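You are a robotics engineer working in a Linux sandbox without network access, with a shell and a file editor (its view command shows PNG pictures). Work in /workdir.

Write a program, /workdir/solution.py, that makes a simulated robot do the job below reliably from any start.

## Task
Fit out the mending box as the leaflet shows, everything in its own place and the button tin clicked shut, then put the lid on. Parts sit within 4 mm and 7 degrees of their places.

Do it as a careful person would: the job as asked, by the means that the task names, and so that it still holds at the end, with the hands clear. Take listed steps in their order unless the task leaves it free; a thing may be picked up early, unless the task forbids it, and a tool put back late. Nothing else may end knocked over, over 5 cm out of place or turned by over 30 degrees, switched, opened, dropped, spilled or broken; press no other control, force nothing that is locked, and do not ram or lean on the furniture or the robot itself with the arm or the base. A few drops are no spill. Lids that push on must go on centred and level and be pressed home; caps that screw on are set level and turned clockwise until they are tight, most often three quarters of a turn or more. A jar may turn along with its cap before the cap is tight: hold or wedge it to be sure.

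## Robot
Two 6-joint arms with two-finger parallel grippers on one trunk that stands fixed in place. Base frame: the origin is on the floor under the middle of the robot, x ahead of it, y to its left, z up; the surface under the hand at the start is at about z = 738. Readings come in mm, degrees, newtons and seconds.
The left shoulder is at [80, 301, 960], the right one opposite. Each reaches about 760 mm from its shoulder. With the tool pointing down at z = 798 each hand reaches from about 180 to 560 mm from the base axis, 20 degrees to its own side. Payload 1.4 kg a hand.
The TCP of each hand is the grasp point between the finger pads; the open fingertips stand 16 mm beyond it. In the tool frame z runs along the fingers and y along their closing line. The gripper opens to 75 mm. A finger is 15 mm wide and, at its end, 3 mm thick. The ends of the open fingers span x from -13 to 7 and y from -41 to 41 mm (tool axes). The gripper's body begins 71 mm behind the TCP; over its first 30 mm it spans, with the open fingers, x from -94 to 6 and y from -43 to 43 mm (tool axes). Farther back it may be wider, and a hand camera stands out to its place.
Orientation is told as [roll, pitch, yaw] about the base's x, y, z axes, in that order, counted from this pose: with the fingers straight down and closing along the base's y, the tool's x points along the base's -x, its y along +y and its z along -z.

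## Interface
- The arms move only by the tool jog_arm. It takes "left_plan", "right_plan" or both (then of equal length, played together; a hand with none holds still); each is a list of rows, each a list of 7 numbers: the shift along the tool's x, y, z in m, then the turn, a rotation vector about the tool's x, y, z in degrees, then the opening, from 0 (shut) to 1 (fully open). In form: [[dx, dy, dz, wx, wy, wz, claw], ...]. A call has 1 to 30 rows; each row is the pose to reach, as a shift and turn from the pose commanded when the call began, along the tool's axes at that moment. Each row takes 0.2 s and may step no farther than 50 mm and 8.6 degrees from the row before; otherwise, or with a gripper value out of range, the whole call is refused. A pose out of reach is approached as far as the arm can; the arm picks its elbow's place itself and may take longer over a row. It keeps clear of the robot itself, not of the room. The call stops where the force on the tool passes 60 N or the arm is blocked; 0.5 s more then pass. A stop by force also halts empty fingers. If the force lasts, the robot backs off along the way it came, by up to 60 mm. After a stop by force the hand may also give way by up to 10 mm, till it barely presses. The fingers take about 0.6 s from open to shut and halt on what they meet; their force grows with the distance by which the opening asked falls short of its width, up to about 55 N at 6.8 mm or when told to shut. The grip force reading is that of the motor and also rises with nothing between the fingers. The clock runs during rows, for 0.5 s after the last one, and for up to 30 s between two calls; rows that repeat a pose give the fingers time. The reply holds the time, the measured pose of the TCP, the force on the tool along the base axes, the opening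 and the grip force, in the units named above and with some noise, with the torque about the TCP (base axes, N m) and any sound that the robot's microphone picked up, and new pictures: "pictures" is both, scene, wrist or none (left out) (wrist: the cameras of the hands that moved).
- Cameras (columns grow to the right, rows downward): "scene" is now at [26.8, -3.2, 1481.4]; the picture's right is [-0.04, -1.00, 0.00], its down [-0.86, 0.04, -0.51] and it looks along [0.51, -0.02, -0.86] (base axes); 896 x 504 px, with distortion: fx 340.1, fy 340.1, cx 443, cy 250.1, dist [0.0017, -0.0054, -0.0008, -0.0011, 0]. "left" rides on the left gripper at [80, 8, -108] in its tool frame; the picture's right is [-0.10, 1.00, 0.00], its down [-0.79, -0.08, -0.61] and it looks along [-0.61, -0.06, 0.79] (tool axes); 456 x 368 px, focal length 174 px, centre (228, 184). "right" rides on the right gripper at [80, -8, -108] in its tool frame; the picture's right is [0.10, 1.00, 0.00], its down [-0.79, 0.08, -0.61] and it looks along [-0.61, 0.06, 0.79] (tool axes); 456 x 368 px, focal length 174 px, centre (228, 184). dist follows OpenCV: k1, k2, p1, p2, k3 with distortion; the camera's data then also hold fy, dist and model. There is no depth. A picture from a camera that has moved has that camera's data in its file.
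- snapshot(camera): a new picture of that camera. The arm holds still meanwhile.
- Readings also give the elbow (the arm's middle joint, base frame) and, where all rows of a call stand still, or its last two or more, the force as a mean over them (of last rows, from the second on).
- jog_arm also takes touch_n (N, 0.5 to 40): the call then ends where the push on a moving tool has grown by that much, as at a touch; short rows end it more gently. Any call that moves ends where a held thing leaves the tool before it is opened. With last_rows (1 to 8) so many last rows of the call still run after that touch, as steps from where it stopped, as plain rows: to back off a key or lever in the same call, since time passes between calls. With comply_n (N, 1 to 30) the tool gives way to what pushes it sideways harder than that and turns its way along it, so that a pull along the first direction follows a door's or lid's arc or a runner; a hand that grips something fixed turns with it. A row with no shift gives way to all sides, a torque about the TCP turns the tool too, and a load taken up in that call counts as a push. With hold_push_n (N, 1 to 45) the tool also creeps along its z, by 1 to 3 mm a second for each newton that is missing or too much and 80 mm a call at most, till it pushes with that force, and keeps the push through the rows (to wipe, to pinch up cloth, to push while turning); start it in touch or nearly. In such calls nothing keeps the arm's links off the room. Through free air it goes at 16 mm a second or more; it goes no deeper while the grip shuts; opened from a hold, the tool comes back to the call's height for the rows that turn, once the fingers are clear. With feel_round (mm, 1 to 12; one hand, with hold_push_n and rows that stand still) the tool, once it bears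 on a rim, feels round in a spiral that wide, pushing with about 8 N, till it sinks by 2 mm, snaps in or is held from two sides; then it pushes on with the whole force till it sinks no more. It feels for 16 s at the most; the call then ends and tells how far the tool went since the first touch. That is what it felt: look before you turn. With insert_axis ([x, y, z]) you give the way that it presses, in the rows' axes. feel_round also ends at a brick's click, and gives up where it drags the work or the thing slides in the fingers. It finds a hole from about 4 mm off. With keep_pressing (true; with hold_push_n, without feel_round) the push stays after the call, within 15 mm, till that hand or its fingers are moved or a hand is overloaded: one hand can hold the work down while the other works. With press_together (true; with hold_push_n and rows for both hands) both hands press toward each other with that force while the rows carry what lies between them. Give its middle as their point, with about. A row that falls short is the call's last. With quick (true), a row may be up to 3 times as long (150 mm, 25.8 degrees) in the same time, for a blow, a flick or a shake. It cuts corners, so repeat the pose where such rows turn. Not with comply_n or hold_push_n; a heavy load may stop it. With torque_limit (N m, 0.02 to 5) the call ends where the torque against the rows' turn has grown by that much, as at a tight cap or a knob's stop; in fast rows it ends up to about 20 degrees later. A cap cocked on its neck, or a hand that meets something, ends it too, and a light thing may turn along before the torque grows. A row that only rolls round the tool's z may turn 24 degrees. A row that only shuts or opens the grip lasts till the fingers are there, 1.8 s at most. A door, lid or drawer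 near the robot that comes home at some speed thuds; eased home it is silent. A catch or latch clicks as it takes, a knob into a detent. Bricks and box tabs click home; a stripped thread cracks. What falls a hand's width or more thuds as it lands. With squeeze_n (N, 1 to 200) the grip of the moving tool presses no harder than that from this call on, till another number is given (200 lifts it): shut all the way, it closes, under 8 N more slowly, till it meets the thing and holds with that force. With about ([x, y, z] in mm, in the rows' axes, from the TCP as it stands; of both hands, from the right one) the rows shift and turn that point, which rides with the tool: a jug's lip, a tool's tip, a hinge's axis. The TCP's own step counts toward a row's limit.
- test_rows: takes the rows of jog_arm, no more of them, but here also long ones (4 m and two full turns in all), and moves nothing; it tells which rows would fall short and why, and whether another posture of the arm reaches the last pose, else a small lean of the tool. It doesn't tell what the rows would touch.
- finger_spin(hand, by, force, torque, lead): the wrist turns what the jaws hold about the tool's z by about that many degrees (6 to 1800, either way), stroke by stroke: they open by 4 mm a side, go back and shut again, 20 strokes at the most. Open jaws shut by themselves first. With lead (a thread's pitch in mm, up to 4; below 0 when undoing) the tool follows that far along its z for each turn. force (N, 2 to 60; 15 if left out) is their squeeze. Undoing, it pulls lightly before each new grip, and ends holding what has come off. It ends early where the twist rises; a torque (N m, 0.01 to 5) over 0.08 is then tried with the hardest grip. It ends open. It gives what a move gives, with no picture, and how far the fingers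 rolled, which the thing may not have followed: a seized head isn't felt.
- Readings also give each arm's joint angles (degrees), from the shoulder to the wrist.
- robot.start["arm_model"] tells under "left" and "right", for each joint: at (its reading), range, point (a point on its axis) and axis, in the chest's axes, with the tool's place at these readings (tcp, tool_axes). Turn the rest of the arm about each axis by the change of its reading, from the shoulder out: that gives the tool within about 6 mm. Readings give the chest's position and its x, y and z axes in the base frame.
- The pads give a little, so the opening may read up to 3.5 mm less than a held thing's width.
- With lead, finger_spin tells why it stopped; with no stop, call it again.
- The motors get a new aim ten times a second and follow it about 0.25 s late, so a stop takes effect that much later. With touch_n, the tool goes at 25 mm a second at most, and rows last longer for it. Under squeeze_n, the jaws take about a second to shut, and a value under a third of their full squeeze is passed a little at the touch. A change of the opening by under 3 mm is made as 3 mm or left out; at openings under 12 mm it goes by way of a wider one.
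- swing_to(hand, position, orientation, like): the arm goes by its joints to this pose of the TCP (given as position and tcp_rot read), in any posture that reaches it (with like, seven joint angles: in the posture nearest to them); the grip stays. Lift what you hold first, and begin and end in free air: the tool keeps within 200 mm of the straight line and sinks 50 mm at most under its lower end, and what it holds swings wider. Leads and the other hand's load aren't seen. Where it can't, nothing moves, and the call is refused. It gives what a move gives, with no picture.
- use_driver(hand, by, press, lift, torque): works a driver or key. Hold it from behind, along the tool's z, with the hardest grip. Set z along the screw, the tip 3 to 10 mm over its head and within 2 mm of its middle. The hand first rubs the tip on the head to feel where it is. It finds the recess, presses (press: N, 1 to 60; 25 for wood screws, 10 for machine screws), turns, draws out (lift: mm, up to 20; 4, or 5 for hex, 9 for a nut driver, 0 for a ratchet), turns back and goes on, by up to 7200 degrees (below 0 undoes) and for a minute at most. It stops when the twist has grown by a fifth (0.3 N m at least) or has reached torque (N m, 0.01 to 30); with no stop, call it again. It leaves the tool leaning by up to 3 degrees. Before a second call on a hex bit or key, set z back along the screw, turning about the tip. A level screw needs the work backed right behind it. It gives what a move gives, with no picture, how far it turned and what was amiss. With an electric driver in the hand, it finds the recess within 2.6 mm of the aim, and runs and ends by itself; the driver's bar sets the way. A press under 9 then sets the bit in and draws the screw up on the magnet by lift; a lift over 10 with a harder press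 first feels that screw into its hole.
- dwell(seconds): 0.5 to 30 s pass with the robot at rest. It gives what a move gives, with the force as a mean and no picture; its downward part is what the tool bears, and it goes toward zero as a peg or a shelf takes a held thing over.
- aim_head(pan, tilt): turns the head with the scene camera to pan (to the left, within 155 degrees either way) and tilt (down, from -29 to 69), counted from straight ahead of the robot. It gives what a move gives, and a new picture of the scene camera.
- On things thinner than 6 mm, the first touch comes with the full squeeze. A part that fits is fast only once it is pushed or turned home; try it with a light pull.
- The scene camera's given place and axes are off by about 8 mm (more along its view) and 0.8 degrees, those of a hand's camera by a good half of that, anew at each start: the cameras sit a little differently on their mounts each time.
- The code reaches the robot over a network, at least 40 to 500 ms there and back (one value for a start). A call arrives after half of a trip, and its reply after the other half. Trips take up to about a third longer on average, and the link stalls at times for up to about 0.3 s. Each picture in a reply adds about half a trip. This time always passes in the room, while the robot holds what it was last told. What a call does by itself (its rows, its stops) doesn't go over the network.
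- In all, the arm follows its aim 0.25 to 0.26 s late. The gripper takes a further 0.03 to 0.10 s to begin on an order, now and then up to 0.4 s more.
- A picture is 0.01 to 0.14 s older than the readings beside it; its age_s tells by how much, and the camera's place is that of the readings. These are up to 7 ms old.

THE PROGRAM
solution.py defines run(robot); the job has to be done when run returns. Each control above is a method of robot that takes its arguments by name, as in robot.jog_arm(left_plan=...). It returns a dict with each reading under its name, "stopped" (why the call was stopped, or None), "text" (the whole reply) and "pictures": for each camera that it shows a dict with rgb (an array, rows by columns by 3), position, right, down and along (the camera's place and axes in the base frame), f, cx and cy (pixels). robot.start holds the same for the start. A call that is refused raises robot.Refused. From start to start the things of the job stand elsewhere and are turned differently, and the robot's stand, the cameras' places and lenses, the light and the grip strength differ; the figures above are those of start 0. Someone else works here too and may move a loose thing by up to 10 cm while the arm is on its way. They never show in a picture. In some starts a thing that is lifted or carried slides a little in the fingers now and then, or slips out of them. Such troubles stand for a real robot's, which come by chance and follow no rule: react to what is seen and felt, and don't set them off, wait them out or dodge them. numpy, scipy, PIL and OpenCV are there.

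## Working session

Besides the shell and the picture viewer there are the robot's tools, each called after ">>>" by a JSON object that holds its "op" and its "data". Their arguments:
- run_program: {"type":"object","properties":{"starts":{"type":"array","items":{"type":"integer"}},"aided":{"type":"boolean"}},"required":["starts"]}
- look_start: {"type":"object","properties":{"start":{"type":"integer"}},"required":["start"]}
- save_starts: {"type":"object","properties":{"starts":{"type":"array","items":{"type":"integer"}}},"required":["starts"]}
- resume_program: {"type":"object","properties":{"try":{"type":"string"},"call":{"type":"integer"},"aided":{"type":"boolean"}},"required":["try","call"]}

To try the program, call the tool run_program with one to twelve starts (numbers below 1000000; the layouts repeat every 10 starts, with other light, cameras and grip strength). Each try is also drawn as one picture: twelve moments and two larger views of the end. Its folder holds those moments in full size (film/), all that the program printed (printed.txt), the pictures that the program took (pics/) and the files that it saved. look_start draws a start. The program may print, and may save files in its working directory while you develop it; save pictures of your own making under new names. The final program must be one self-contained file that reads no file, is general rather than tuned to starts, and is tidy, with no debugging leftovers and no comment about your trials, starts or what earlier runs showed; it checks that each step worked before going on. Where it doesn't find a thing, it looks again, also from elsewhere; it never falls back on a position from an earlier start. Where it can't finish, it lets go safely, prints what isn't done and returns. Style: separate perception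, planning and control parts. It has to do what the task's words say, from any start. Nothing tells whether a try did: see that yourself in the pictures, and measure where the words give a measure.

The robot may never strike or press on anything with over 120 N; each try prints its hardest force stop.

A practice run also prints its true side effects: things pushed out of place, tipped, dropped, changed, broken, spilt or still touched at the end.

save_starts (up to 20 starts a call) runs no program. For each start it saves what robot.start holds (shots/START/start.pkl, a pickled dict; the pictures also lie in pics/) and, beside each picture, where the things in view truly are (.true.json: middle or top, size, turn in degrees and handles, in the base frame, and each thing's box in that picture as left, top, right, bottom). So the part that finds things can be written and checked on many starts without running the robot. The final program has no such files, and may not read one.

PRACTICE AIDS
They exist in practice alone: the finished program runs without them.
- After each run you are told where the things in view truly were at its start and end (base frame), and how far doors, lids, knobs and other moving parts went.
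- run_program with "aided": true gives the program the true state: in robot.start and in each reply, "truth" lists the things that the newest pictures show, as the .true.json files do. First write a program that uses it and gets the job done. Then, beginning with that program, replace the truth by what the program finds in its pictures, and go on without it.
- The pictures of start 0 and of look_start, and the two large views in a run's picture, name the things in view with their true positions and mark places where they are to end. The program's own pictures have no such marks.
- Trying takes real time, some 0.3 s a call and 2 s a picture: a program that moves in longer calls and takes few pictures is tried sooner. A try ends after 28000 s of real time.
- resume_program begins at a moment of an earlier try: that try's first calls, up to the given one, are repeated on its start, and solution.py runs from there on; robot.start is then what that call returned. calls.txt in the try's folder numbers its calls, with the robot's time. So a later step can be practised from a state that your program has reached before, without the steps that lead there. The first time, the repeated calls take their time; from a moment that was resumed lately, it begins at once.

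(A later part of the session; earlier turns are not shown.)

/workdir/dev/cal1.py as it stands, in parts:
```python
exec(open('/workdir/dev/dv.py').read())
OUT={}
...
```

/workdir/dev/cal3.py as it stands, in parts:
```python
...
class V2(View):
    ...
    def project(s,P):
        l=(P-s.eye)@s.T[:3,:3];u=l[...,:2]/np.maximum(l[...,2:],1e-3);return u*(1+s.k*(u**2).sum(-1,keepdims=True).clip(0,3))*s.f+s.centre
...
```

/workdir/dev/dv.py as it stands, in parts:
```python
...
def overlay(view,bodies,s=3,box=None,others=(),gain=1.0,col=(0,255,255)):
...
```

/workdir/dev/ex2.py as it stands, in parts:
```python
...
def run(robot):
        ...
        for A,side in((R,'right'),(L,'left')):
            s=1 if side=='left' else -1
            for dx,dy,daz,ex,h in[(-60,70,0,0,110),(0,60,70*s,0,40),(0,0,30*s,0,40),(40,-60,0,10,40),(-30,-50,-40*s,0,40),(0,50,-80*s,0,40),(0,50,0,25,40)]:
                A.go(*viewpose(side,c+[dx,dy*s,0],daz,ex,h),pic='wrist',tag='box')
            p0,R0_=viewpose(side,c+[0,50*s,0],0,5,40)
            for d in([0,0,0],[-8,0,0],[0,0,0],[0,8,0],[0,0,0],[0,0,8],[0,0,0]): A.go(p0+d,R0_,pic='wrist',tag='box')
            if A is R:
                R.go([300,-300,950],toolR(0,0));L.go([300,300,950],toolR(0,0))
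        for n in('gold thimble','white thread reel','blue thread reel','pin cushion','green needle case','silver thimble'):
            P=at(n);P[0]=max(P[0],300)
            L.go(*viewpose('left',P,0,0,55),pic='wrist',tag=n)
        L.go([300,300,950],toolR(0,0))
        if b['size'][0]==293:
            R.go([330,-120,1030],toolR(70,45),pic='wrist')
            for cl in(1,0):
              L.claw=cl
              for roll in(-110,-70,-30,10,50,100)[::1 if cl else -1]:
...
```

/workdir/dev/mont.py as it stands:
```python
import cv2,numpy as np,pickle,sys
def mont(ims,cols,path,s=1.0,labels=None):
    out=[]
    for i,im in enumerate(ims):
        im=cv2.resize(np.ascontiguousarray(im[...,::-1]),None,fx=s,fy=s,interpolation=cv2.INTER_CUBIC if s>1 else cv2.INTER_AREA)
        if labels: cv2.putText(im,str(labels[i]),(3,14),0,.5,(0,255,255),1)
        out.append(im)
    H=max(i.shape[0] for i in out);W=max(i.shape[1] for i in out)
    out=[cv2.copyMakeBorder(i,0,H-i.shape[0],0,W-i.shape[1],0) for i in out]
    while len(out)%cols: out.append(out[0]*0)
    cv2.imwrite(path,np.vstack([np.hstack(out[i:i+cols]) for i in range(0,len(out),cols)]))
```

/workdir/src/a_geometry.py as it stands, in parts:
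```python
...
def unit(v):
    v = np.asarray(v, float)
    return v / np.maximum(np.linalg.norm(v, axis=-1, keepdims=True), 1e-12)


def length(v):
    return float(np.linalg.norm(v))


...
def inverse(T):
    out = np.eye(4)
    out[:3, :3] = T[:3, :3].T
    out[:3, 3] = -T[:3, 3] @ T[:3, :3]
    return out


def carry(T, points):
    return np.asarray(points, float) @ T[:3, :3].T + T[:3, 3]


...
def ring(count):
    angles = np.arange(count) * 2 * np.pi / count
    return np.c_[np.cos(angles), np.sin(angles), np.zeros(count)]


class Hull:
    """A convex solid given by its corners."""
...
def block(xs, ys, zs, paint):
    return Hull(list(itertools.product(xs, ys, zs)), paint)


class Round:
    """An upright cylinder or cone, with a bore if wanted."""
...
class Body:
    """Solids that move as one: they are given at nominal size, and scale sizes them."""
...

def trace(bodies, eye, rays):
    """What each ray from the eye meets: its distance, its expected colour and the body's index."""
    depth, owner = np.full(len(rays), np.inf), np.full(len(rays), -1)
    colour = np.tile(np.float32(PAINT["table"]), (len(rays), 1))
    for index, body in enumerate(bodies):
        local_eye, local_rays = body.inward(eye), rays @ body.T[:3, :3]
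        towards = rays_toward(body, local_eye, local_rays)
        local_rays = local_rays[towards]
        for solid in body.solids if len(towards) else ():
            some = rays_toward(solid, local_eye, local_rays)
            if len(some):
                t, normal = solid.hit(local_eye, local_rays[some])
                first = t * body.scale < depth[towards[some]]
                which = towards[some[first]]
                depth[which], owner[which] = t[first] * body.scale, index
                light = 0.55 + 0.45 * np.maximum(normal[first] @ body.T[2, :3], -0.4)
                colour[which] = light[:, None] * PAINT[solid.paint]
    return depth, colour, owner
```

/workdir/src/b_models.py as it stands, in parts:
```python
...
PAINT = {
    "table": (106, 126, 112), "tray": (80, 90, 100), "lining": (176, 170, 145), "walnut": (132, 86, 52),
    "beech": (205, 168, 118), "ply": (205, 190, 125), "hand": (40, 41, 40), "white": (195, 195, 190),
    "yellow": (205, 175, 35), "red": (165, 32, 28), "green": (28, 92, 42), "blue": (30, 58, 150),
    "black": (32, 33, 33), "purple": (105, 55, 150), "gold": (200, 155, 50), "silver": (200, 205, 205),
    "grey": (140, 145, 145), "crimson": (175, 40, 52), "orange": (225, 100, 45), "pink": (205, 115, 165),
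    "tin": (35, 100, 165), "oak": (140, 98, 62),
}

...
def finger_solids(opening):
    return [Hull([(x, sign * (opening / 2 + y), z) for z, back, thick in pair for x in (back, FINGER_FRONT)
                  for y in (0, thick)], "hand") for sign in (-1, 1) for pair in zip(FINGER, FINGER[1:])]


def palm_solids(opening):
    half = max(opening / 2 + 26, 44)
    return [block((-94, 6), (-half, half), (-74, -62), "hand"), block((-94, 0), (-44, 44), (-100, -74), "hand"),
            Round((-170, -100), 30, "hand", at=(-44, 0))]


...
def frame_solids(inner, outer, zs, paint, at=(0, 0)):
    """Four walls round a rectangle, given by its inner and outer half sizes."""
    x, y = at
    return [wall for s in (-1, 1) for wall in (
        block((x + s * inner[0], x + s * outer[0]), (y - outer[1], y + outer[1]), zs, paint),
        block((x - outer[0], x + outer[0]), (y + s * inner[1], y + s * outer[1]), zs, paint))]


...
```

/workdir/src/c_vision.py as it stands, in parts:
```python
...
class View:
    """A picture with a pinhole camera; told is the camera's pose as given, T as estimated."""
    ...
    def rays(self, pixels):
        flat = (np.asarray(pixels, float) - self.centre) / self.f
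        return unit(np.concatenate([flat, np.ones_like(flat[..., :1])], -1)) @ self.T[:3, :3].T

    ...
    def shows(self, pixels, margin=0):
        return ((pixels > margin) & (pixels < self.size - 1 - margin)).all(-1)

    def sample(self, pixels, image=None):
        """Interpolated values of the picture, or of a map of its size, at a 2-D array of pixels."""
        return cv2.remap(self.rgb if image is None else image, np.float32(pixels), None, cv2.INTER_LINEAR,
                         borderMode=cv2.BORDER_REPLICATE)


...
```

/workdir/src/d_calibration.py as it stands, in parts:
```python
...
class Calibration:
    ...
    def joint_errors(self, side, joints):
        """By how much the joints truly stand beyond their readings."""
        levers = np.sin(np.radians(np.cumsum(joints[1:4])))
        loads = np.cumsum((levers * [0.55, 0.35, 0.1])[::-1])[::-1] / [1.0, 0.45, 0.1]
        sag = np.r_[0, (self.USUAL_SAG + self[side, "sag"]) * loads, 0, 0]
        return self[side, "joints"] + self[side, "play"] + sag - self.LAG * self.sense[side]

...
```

```bash
cd /workdir; python - <<'E'
p='/workdir/src/d_calibration.py';s=open(p).read()
s=s.replace('''        levers = np.sin(np.radians(np.cumsum(joints[1:4])))
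''','''        levers = np.subtract(*(np.sin(np.radians(np.cumsum(q[1:4]))) for q in (joints, self.TRUE_POSTURE)))
''')
open(p,'w').write(s)
E
python dev/cal1.py | cut -c1-60
cat >> dev/dv.py <<'E'
_L={}
def getlog(s):
    if s not in _L: _L.clear();_L[s]=pickle.load(open(f'/workdir/runs/004_start{s}/log.pkl' if s<10 else '/workdir/runs/003_start3/log.pkl','rb'))
    return _L[s]
def getview(s,i):
    global CAL
    if 'CAL' not in globals(): CAL=pickle.load(open('/workdir/dev/cal1.pkl','rb'))
    o=getlog(s)[i];(c,p),=o['pictures'].items();v=View(p,c);T,B,sc=CAL[s]['T'][i];T=inverse(B)@T;T[:3,3]*=CAL[s]['scale']/sc;v.T=CAL[s]['box']@T;v.scale=CAL[s]['scale'];v.table=CAL[s]['box'][2,3]
    v.hand=[Body('hand',finger_solids(o[c+'_grip_width'])+palm_solids(75),v.T@inverse(CAL[s]['mounts'][c]))] if c!='scene' else [];return v
def patch(view,P,size=80,n=240,gain=1.15):
    "upright virtual view"
    z=unit(P-view.eye);x=unit(np.cross(z,UP));d=length(P-view.eye)
    w=View(dict(f=n*d/size,cx=n/2,cy=n/2,rgb=np.zeros((n,n,3)),right=x,down=np.cross(z,x),along=z,position=view.eye))
    g=np.stack(np.meshgrid(np.arange(n),np.arange(n)),-1)
    w.rgb=np.clip(cv2.remap(view.rgb,np.float32(view.project(view.eye+w.rays(g)*d)),None,cv2.INTER_CUBIC)*gain,0,255);return w
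def truth(s,upto=45):
    T={}
    for o in getlog(s)[:upto]:
        for t in o.get('truth',[]): T[t['name']]=t
    return T
E
cat > /tmp/a.py <<'E'
exec(open('/workdir/dev/dv.py').read())
rows={n:[] for n in('gold thimble','silver thimble')};lab={n:[] for n in rows}
for s in range(10):
    T=truth(s);V=[getview(s,i) for i in range(39,45)]
    for n in rows:
        P=np.array(T[n]['centre']);vs=sorted([v for v in V if v.shows(v.project(P),10) and trace(v.hand,v.eye,unit(P-v.eye)[None])[2][0]<0],key=lambda v:length(v.eye-P))[:1]
        rows[n]+=[overlay(patch(v,P,44,300),[],1) for v in vs];lab[n]+=[f"{s} t{T[n]['tilt']} d{length(v.eye-P):.0f}" for v in vs]
mont(sum(rows.values(),[]),5,'v/a.png',labels=sum(lab.values(),[]))
E
python /tmp/a.py
```

```text
0 box err [-2.26 -0.2  -1.67  0.06] size 276.6 278.0    6.11
1 box err [ 0.14 -0.35 -3.56 -0.46] size 289.1 289.0    4.34
2 box err [ 0.31 -2.62 -1.77 -0.71] size 270.8 270.0    24.7
3 box err [ 1.07  1.01 -2.41 -0.34] size 292.7 293.0    5.45
4 box err [ 0.14  1.67 -3.06  0.34] size 303.9 304.0    3.88
5 box err [-0.35  0.67 -1.11  0.08] size 298.0 298.0    5.28
6 box err [ 0.88 -0.65 -1.72  0.17] size 276.5 277.0    3.66
7 box err [ 0.09 -0.41 -3.46  0.24] size 274.7 275.0    5.95
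8 box err [-0.24 -0.69 -2.58  0.2 ] size 275.5 276.0    6.72
9 box err [-0.14 -0.7  -2.48 -0.05] size 308.6 308.0    3.98
33 box err [ 1.37  1.31 -3.22 -0.27] size 292.9 293.0    13.
```

View /workdir/v/a.png

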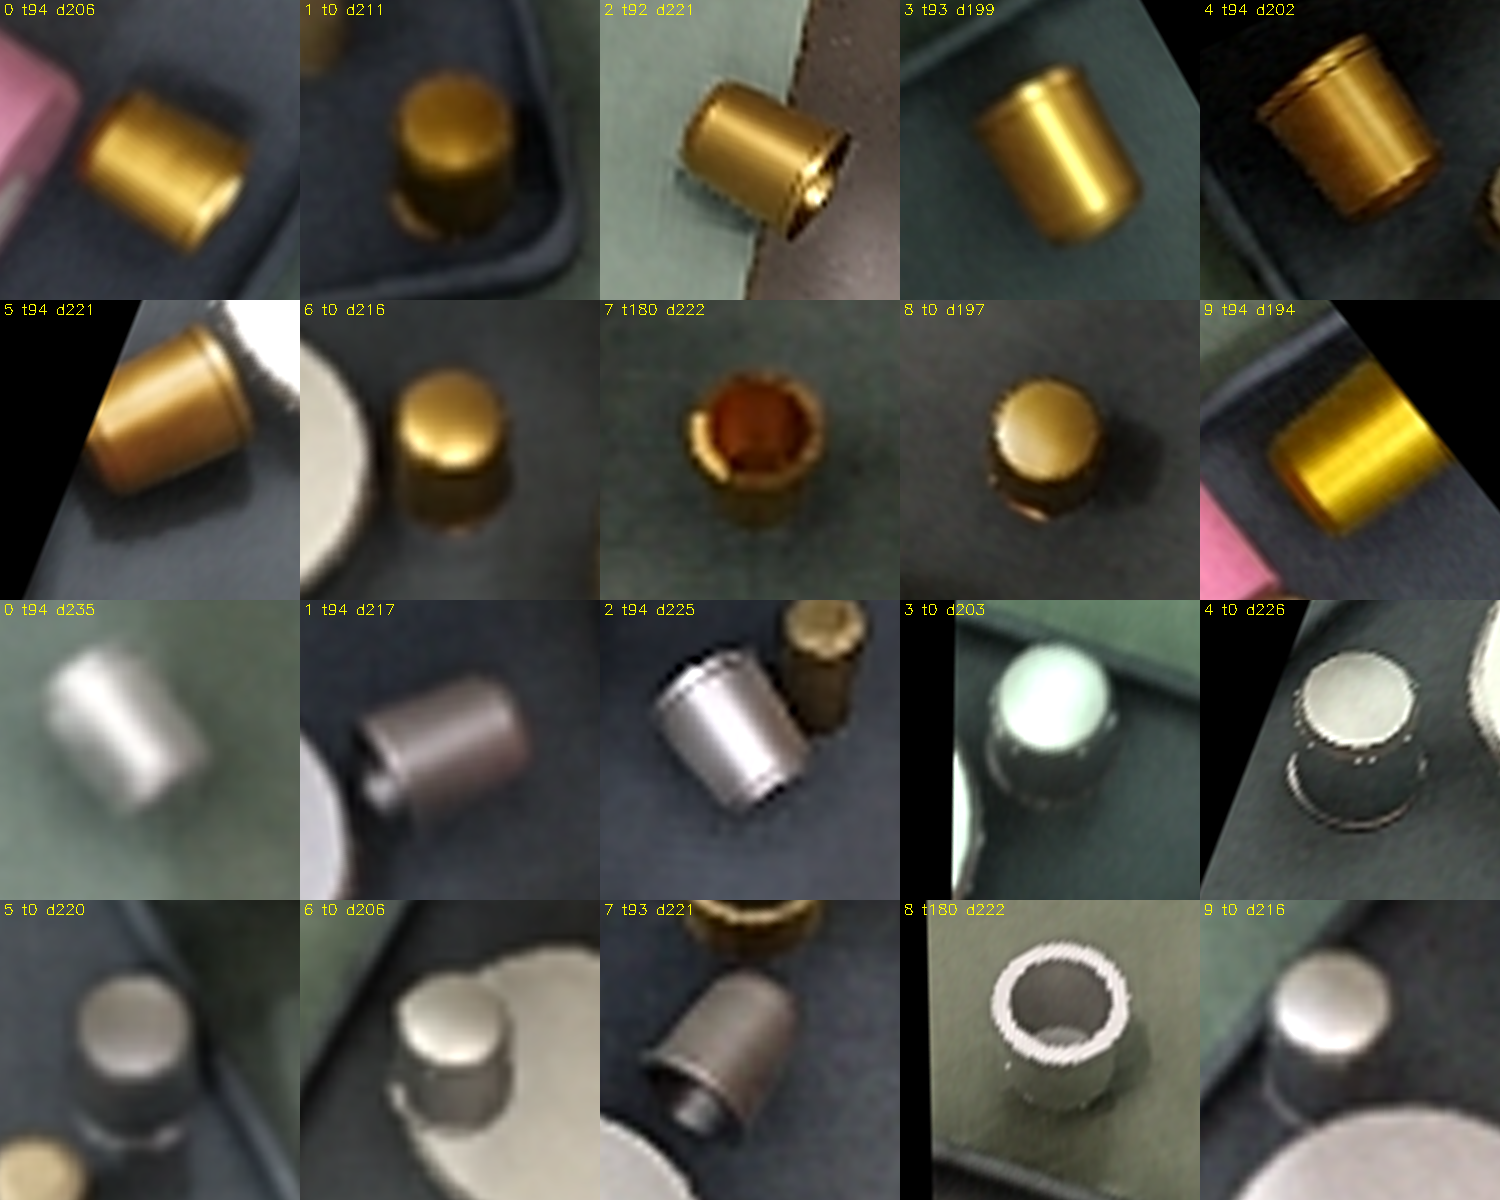

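```bash
cd /workdir; cat > /tmp/a.py <<'E'
exec(open('/workdir/dev/dv.py').read())
ims=[]
for s,i in[(4,40),(4,43),(2,43),(2,42),(8,39),(8,43)]:
    ims.append(overlay(getview(s,i),[],2.1,(0,0,456,240),gain=1.15)[::-1,::-1])
mont(ims,2,'v/a.png')
E
python /tmp/a.py; python - <<'E'
import json,glob,collections
D=collections.defaultdict(dict)
for f in glob.glob('/workdir/shots/*/pics/*.true.json'):
    s=int(f.split('/')[3]);T=json.load(open(f))['things']
    for t in T: D[t['name']][s]=t
for n,d in D.items():
    if any(k in n for k in('reel','thimble','needle','divider')) or n=='mending box': continue
    print(n,[(s,[round(x*290/D['mending box'][s]['size'][0],1) for x in t['size']],t['tilt'],t['foot_top_z'][0]-D['mending box'][s]['foot_top_z'][0]) for s,t in list(d.items())[:5] if s in D['mending box']])
E
```

```text
mending box lid [(3, [290.0, 190.0, 65.3], 0, 6.0), (8, [290.0, 190.2, 65.1], 0, 6.0), (5, [290.0, 189.8, 65.2], 0, 6.0), (17, [290.0, 189.8, 65.4], 0, 6.0), (9, [290.0, 190.2, 65.0], 0, 6.0)]
pin cushion [(3, [52.5, 52.5, 54.4], 0, 6.0), (8, [52.5, 52.5, 54.6], 0, 6.0), (5, [52.6, 52.6, 54.5], 0, 6.0), (17, [52.7, 52.7, 54.8], 0, 6.0), (9, [52.7, 52.7, 54.6], 0, 7.0)]
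```

View /workdir/v/a.png

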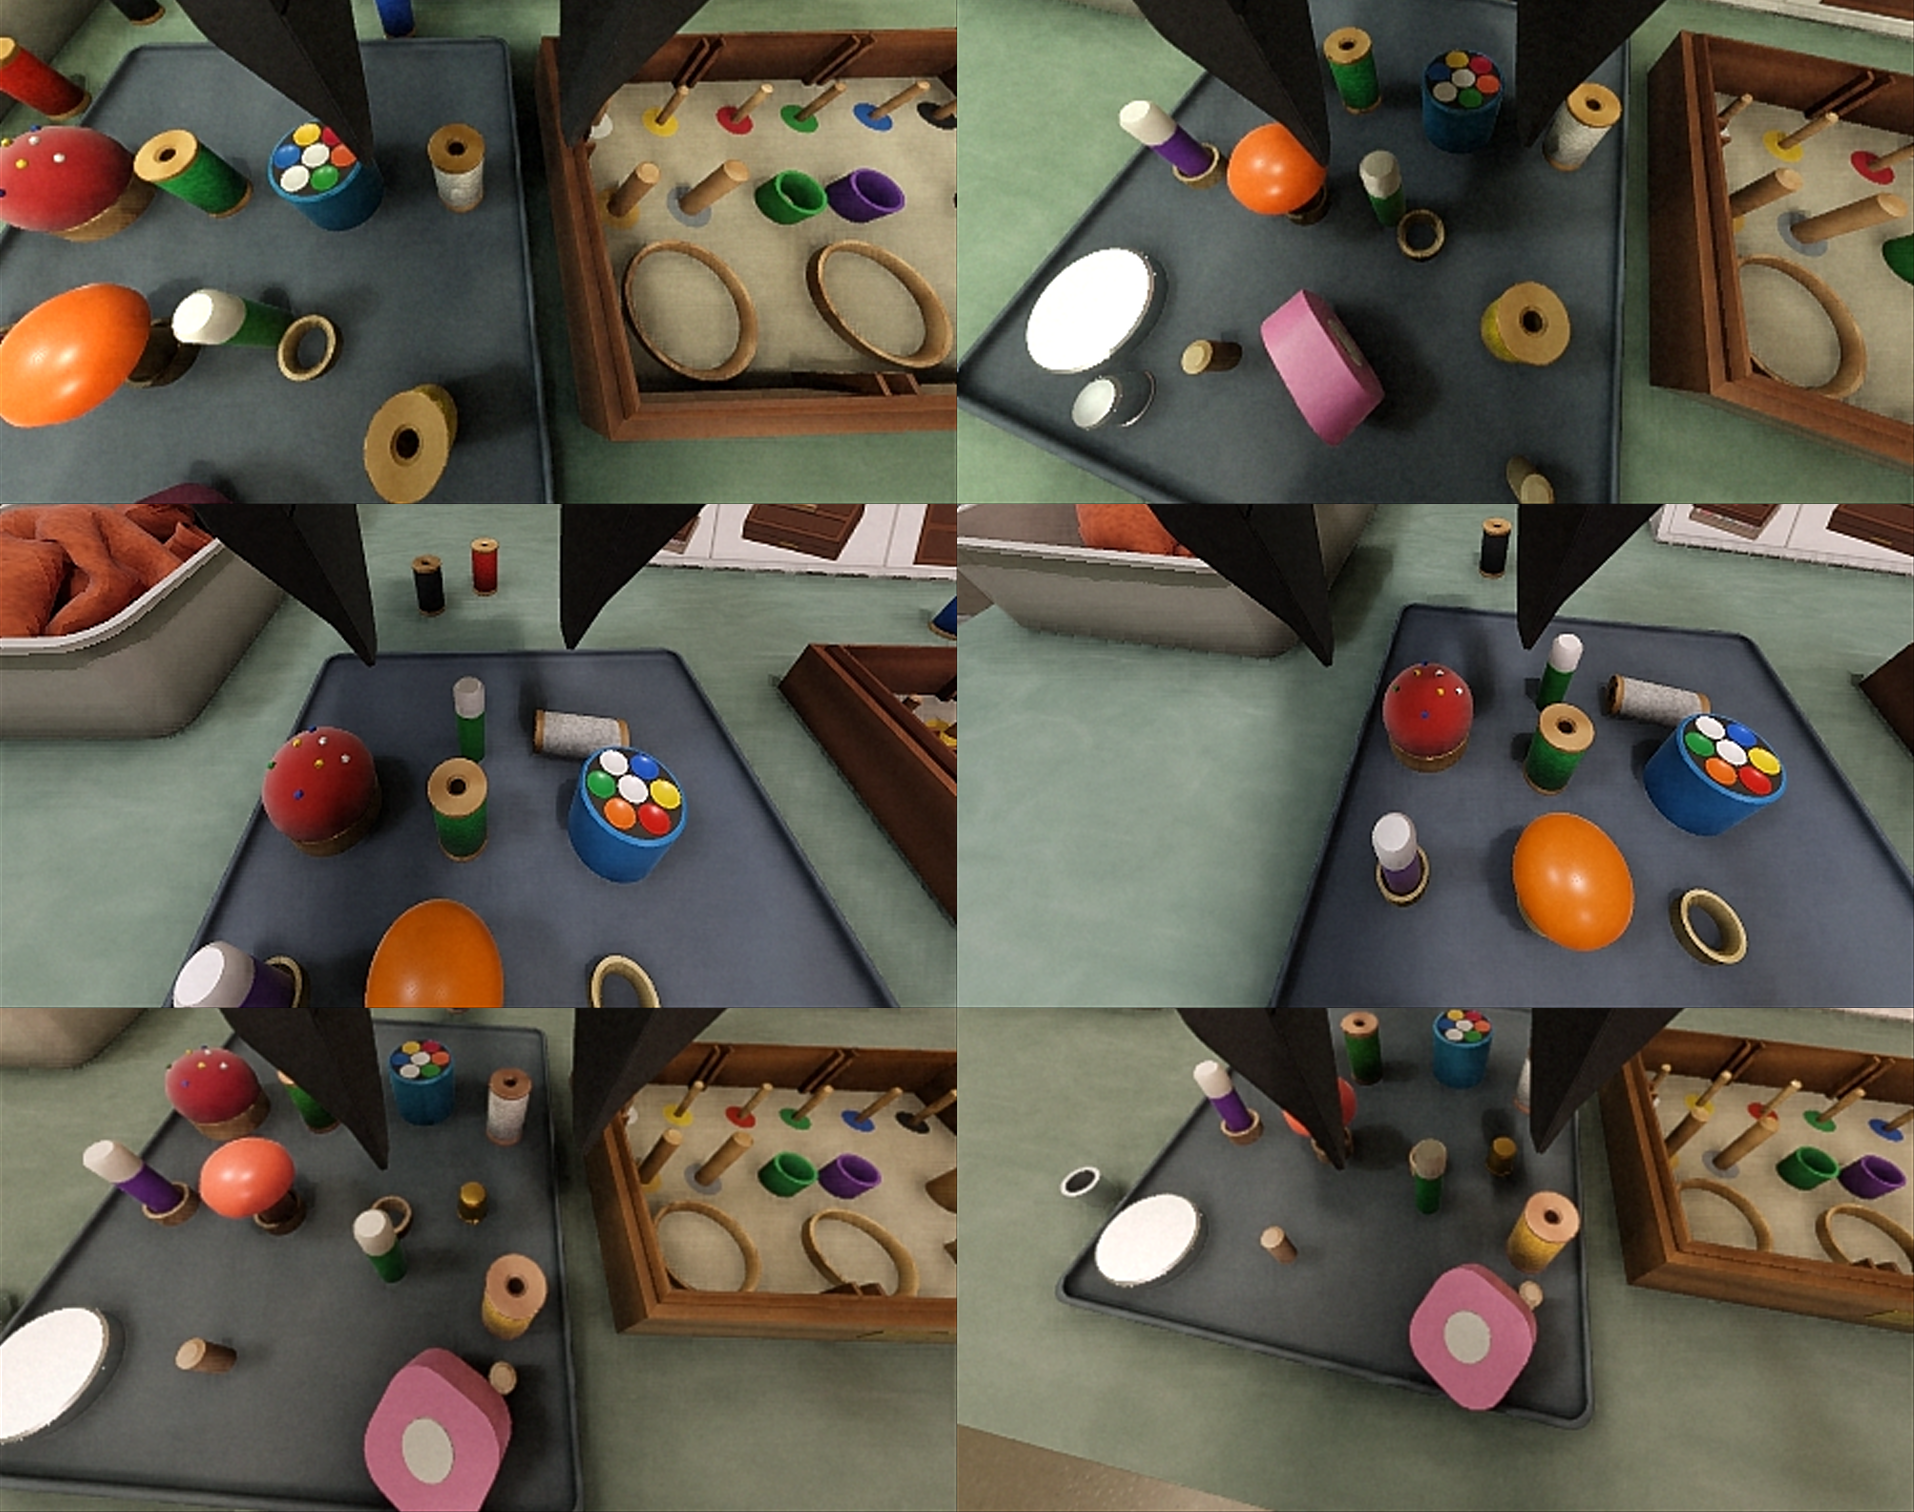

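```bash
cd /workdir; cat > /tmp/a.py <<'E'
exec(open('/workdir/dev/dv.py').read())
ims=[]
for s,i in[(33,7),(33,9),(33,10),(33,11),(4,7),(4,8)]:
    try: ims.append(overlay(getview(s,i),[],2.1,(0,0,456,270),gain=1.25)[::-1,::-1])
    except Exception as e: print(s,i,e)
mont(ims,2,'v/a.png')
E
python /tmp/a.py
```

```text
(no output)
```

View /workdir/v/a.png

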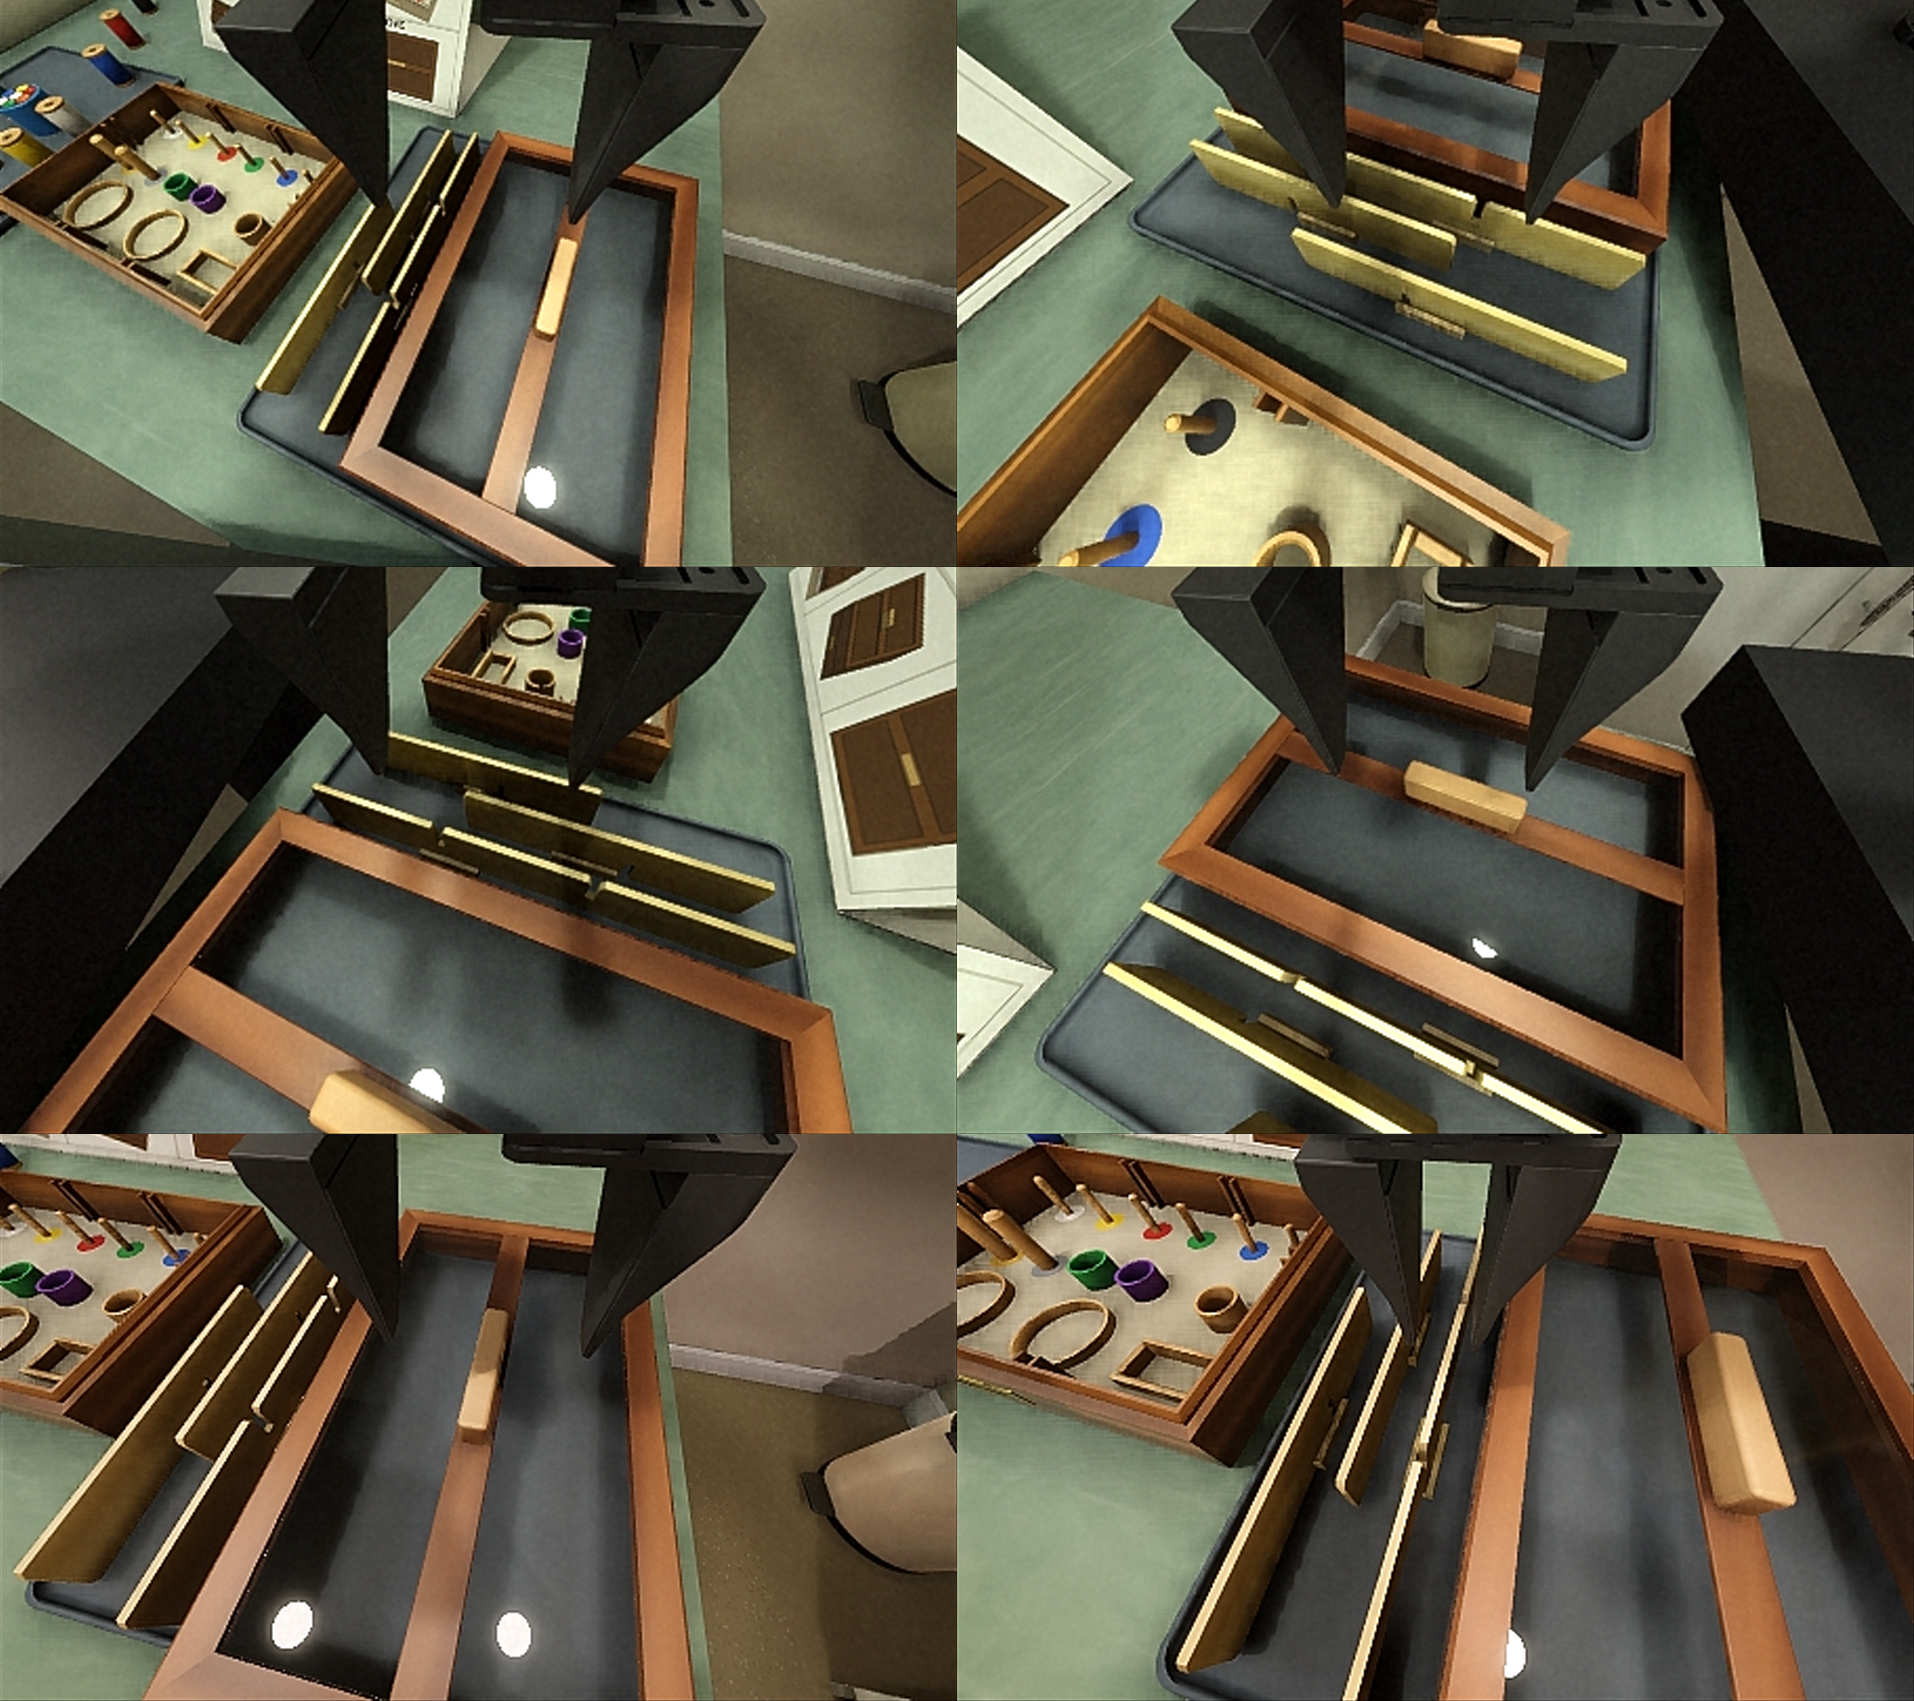

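```bash
cd /workdir; cat > dev/shapes.py <<'E'
def turned(profile,paint,bore=0): return [Round((a[0],b[0]),(a[1],b[1]),paint,bore) for a,b in zip(profile,profile[1:])]
def arc(z,r,h,angles): return [(z+h*np.sin(a),r*np.cos(a)) for a in np.radians(angles)]
def G(p): return type('P',(),p)
def reel(p,c='green'):
    g=G(p);return [Round((0,g.f),g.r,'beech',g.b),Round((g.f,g.h-g.f),g.t,c),Round((g.h-g.f,g.h),g.r,'beech',g.b),Round((.3,g.h-.3),g.b,'hole')]
def case(p,c='green'):
    g=G(p);return [Round((0,g.c),g.r,c)]+turned([(g.c,g.rc),(g.d,g.rc),(g.h,g.rt)],'white')
def thimble(p,c='gold'):
    g=G(p);return [Round((0,g.f),g.r,c,g.b)]+turned([(g.f,g.r1),(g.d,g.r2),(g.h,g.r3)],c)+[Round((.3,g.f),g.b,'hole')]
def cushion(p,c=0):
    g=G(p);return [Round((0,g.f),(g.r0,g.r1),'oak')]+turned(arc(g.z,g.r,g.h,[-35,-12,12,35,58,80]),'crimson')
def tin(p,c=0):
    g=G(p);return [Round((0,g.h),g.r,'tin',g.b),Round((0,g.h-g.d),g.b,'buttons')]
def tinlid(p,c=0):
    g=G(p);return turned([(0,g.r),(g.d,g.r),(g.h,g.r1)],'silver')
def mushroom(p,c=0):
    g=G(p);return [Round((0,g.z-5),g.s,'oak')]+turned(arc(g.z,g.r,g.h,[-35,-12,12,35,58,80]),'orange')
def tape(p,c=0):
    g=G(p);u=ring(24)[:,:2]@[[.9914,.1305],[-.1305,.9914]];u=u/((np.abs(u)**g.n).sum(1)**(1/g.n))[:,None]
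    return [Hull([(x*g.a,y*g.b,z) for x,y in u for z in(0,g.t)],'pink'),Round((-.2,g.t+.2),g.r,'white')]
def lid(p,c=0):
    g=G(p);return frame_solids((145-g.w,95-g.w),(145,95),(0,g.z1),'walnut')+frame_solids((g.ix,g.iy),(145,95),(g.z1,g.z2),'walnut')+[block((-g.ix,g.ix),(-g.bar,g.bar),(g.z1,g.z2),'walnut'),block((-g.hx,g.hx),(-g.hy,g.hy),(g.z2,g.h),'beech')]
def longdiv(p,c=0):
    g=G(p);return [block((-g.l,g.l),(-g.t,g.t),(0,g.n),'ply')]+[block(x,(-g.t,g.t),(g.n,g.h),'ply') for x in((-g.l,-g.x-g.w),(-g.x+g.w,g.x-g.w),(g.x+g.w,g.l))]
def shortdiv(p,c=0):
    g=G(p);return [block((-g.l,g.l),(-g.t,g.t),(g.n,g.h),'ply')]+[block(x,(-g.t,g.t),(0,g.n),'ply') for x in((-g.l,g.x-g.w),(g.x+g.w,g.l))]
def tray(p,c=0):
    g=G(p);return [block((-g.a+g.w,g.a-g.w),(-g.b+g.w,g.b-g.w),(0,6),'tray')]+frame_solids((g.a-g.w,g.b-g.w),(g.a,g.b),(0,g.h),'tray')
def peg(p,c=0): g=G(p);return [Round((0,g.h),g.r,'beech')]
def stand(p,c=0): g=G(p);return [Round((0,g.h),g.r,'beech',g.b)]
PAR=dict(reel=dict(f=3,r=13,b=4.5,t=12.4,h=52),case=dict(c=44,r=7.5,rc=8,d=58,h=63,rt=6),thimble=dict(f=2,r=9.8,b=7,r1=9.3,d=20,r2=8.2,h=22,r3=6.5),
 cushion=dict(f=16,r0=23,r1=24,z=28,r=26.2,h=24),tin=dict(h=40,r=22,b=20,d=2),tinlid=dict(r=24,d=10,h=12,r1=22.5),mushroom=dict(z=50,s=9,r=21,h=15),
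 tape=dict(a=25,b=25,t=19,n=3.5,r=10),lid=dict(w=5,z1=38,z2=44,ix=131,iy=81,bar=9,hx=38,hy=6.5,h=65),longdiv=dict(l=134.3,t=2,n=21,h=42,x=45,w=3.5),shortdiv=dict(l=84.3,t=2,n=21,h=42,x=20,w=3.5),
 tray=dict(a=155,b=130,w=4,h=10),peg=dict(h=20,r=5.4),stand=dict(h=12,r=11.5,b=9))
if os.path.exists('/workdir/dev/par.json'): PAR.update(json.load(open('/workdir/dev/par.json')))
E
python - <<'E'
p='/workdir/src/a_geometry.py';s=open(p).read()
s=s.replace('''                light = 0.55 + 0.45 * np.maximum(normal[first] @ body.T[2, :3], -0.4)
                colour[which] = light[:, None] * PAINT[solid.paint]''','''                colour[which] = shade(solid.paint, normal[first] @ body.T[:3, :3].T, rays[which])''')
s=s.replace('''def trace(''','''def shade(paint, normals, rays):
    """The colour of a surface under light from above; metal is bright where it mirrors what is above."""
    if paint in METALS:
        light = np.clip(0.6 + rays[:, 2] - 2 * (rays * normals).sum(1) * normals[:, 2], 0.33, 1)
    else:
        light = 0.52 + 0.48 * np.maximum(normals[:, 2], -0.4)
    return light[:, None] * PAINT[paint]


def trace(''')
open(p,'w').write(s)
p='/workdir/src/b_models.py';s=open(p).read()
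s=s.replace('''"oak": (140, 98, 62),
}''','''"oak": (140, 98, 62), "hole": (58, 46, 36), "buttons": (110, 110, 100),
}
METALS = ("gold", "silver")''')
open(p,'w').write(s)
E
cat > /tmp/a.py <<'E'
exec(open('/workdir/dev/dv.py').read())
ims=[]
for s in (0,4,5,9):
    im=[]
    for i,ys in((3,(800,50)),(4,(50,-640))):
        v=getview(s,i);X,Y=np.meshgrid(np.arange(900,100,-1.6),np.arange(*ys,-1.6),indexing='ij');P=np.stack([X,Y,X*0+v.table+8],-1)
        a=np.clip(v.sample(v.project(P))*1.2,0,255).astype(np.uint8);a[(abs(X%100)<1.6)&(Y%10<3)|(abs(Y%100)<1.6)&(X%10<3)]=(255,255,0);im.append(a)
    ims.append(np.hstack(im));print(v.scale)
mont(ims,2,'v/a.png')
for s in range(0,10,2):
  r=[]
  for i in (3,5,11,12,13,14,25,26,27,28,40,43):
    v=getview(s,i);P=carry(CAL[s]['box'],np.array([[x,y,12] for x in(-95,-90,-85) for y in(25,30,35)])*v.scale);r.append(np.median(v.sample(v.project(P)[None])[0],0).astype(int).tolist())
  print(r)
E
python /tmp/a.py
```

```text
0.9539151727156784
1.0479397116516584
1.027661994656912
1.0641032560541102
[[129, 121, 99], [129, 119, 97], [170, 169, 143], [168, 166, 142], [152, 153, 127], [193, 193, 168], [104, 96, 83], [103, 96, 82], [155, 130, 96], [171, 154, 131], [83, 72, 59], [111, 100, 84]]
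[[140, 116, 98], [142, 114, 96], [81, 61, 52], [75, 66, 58], [109, 94, 83], [142, 127, 113], [80, 69, 58], [71, 57, 46], [125, 82, 56], [109, 95, 81], [149, 132, 118], [49, 24, 15]]
[[150, 138, 120], [145, 130, 112], [143, 132, 109], [137, 125, 103], [137, 126, 103], [20, 16, 11], [100, 92, 70], [92, 85, 63], [117, 97, 66], [147, 136, 107], [144, 130, 98], [138, 127, 101]]
[[148, 124, 104], [144, 120, 100], [127, 118, 91], [134, 122, 93], [179, 164, 128], [145, 131, 100], [155, 135, 107], [160, 139, 109], [154, 134, 106], [89, 78, 61], [107, 70, 43], [137, 114, 92]]
[[147, 147, 117], [143, 141, 111], [77, 68, 47], [127, 117, 84], [111, 102, 74], [25, 21, 14], [123, 109, 82], [100, 87, 66], [148, 119, 72], [155, 137, 107], [144, 126, 98], [74, 46, 19]]
```

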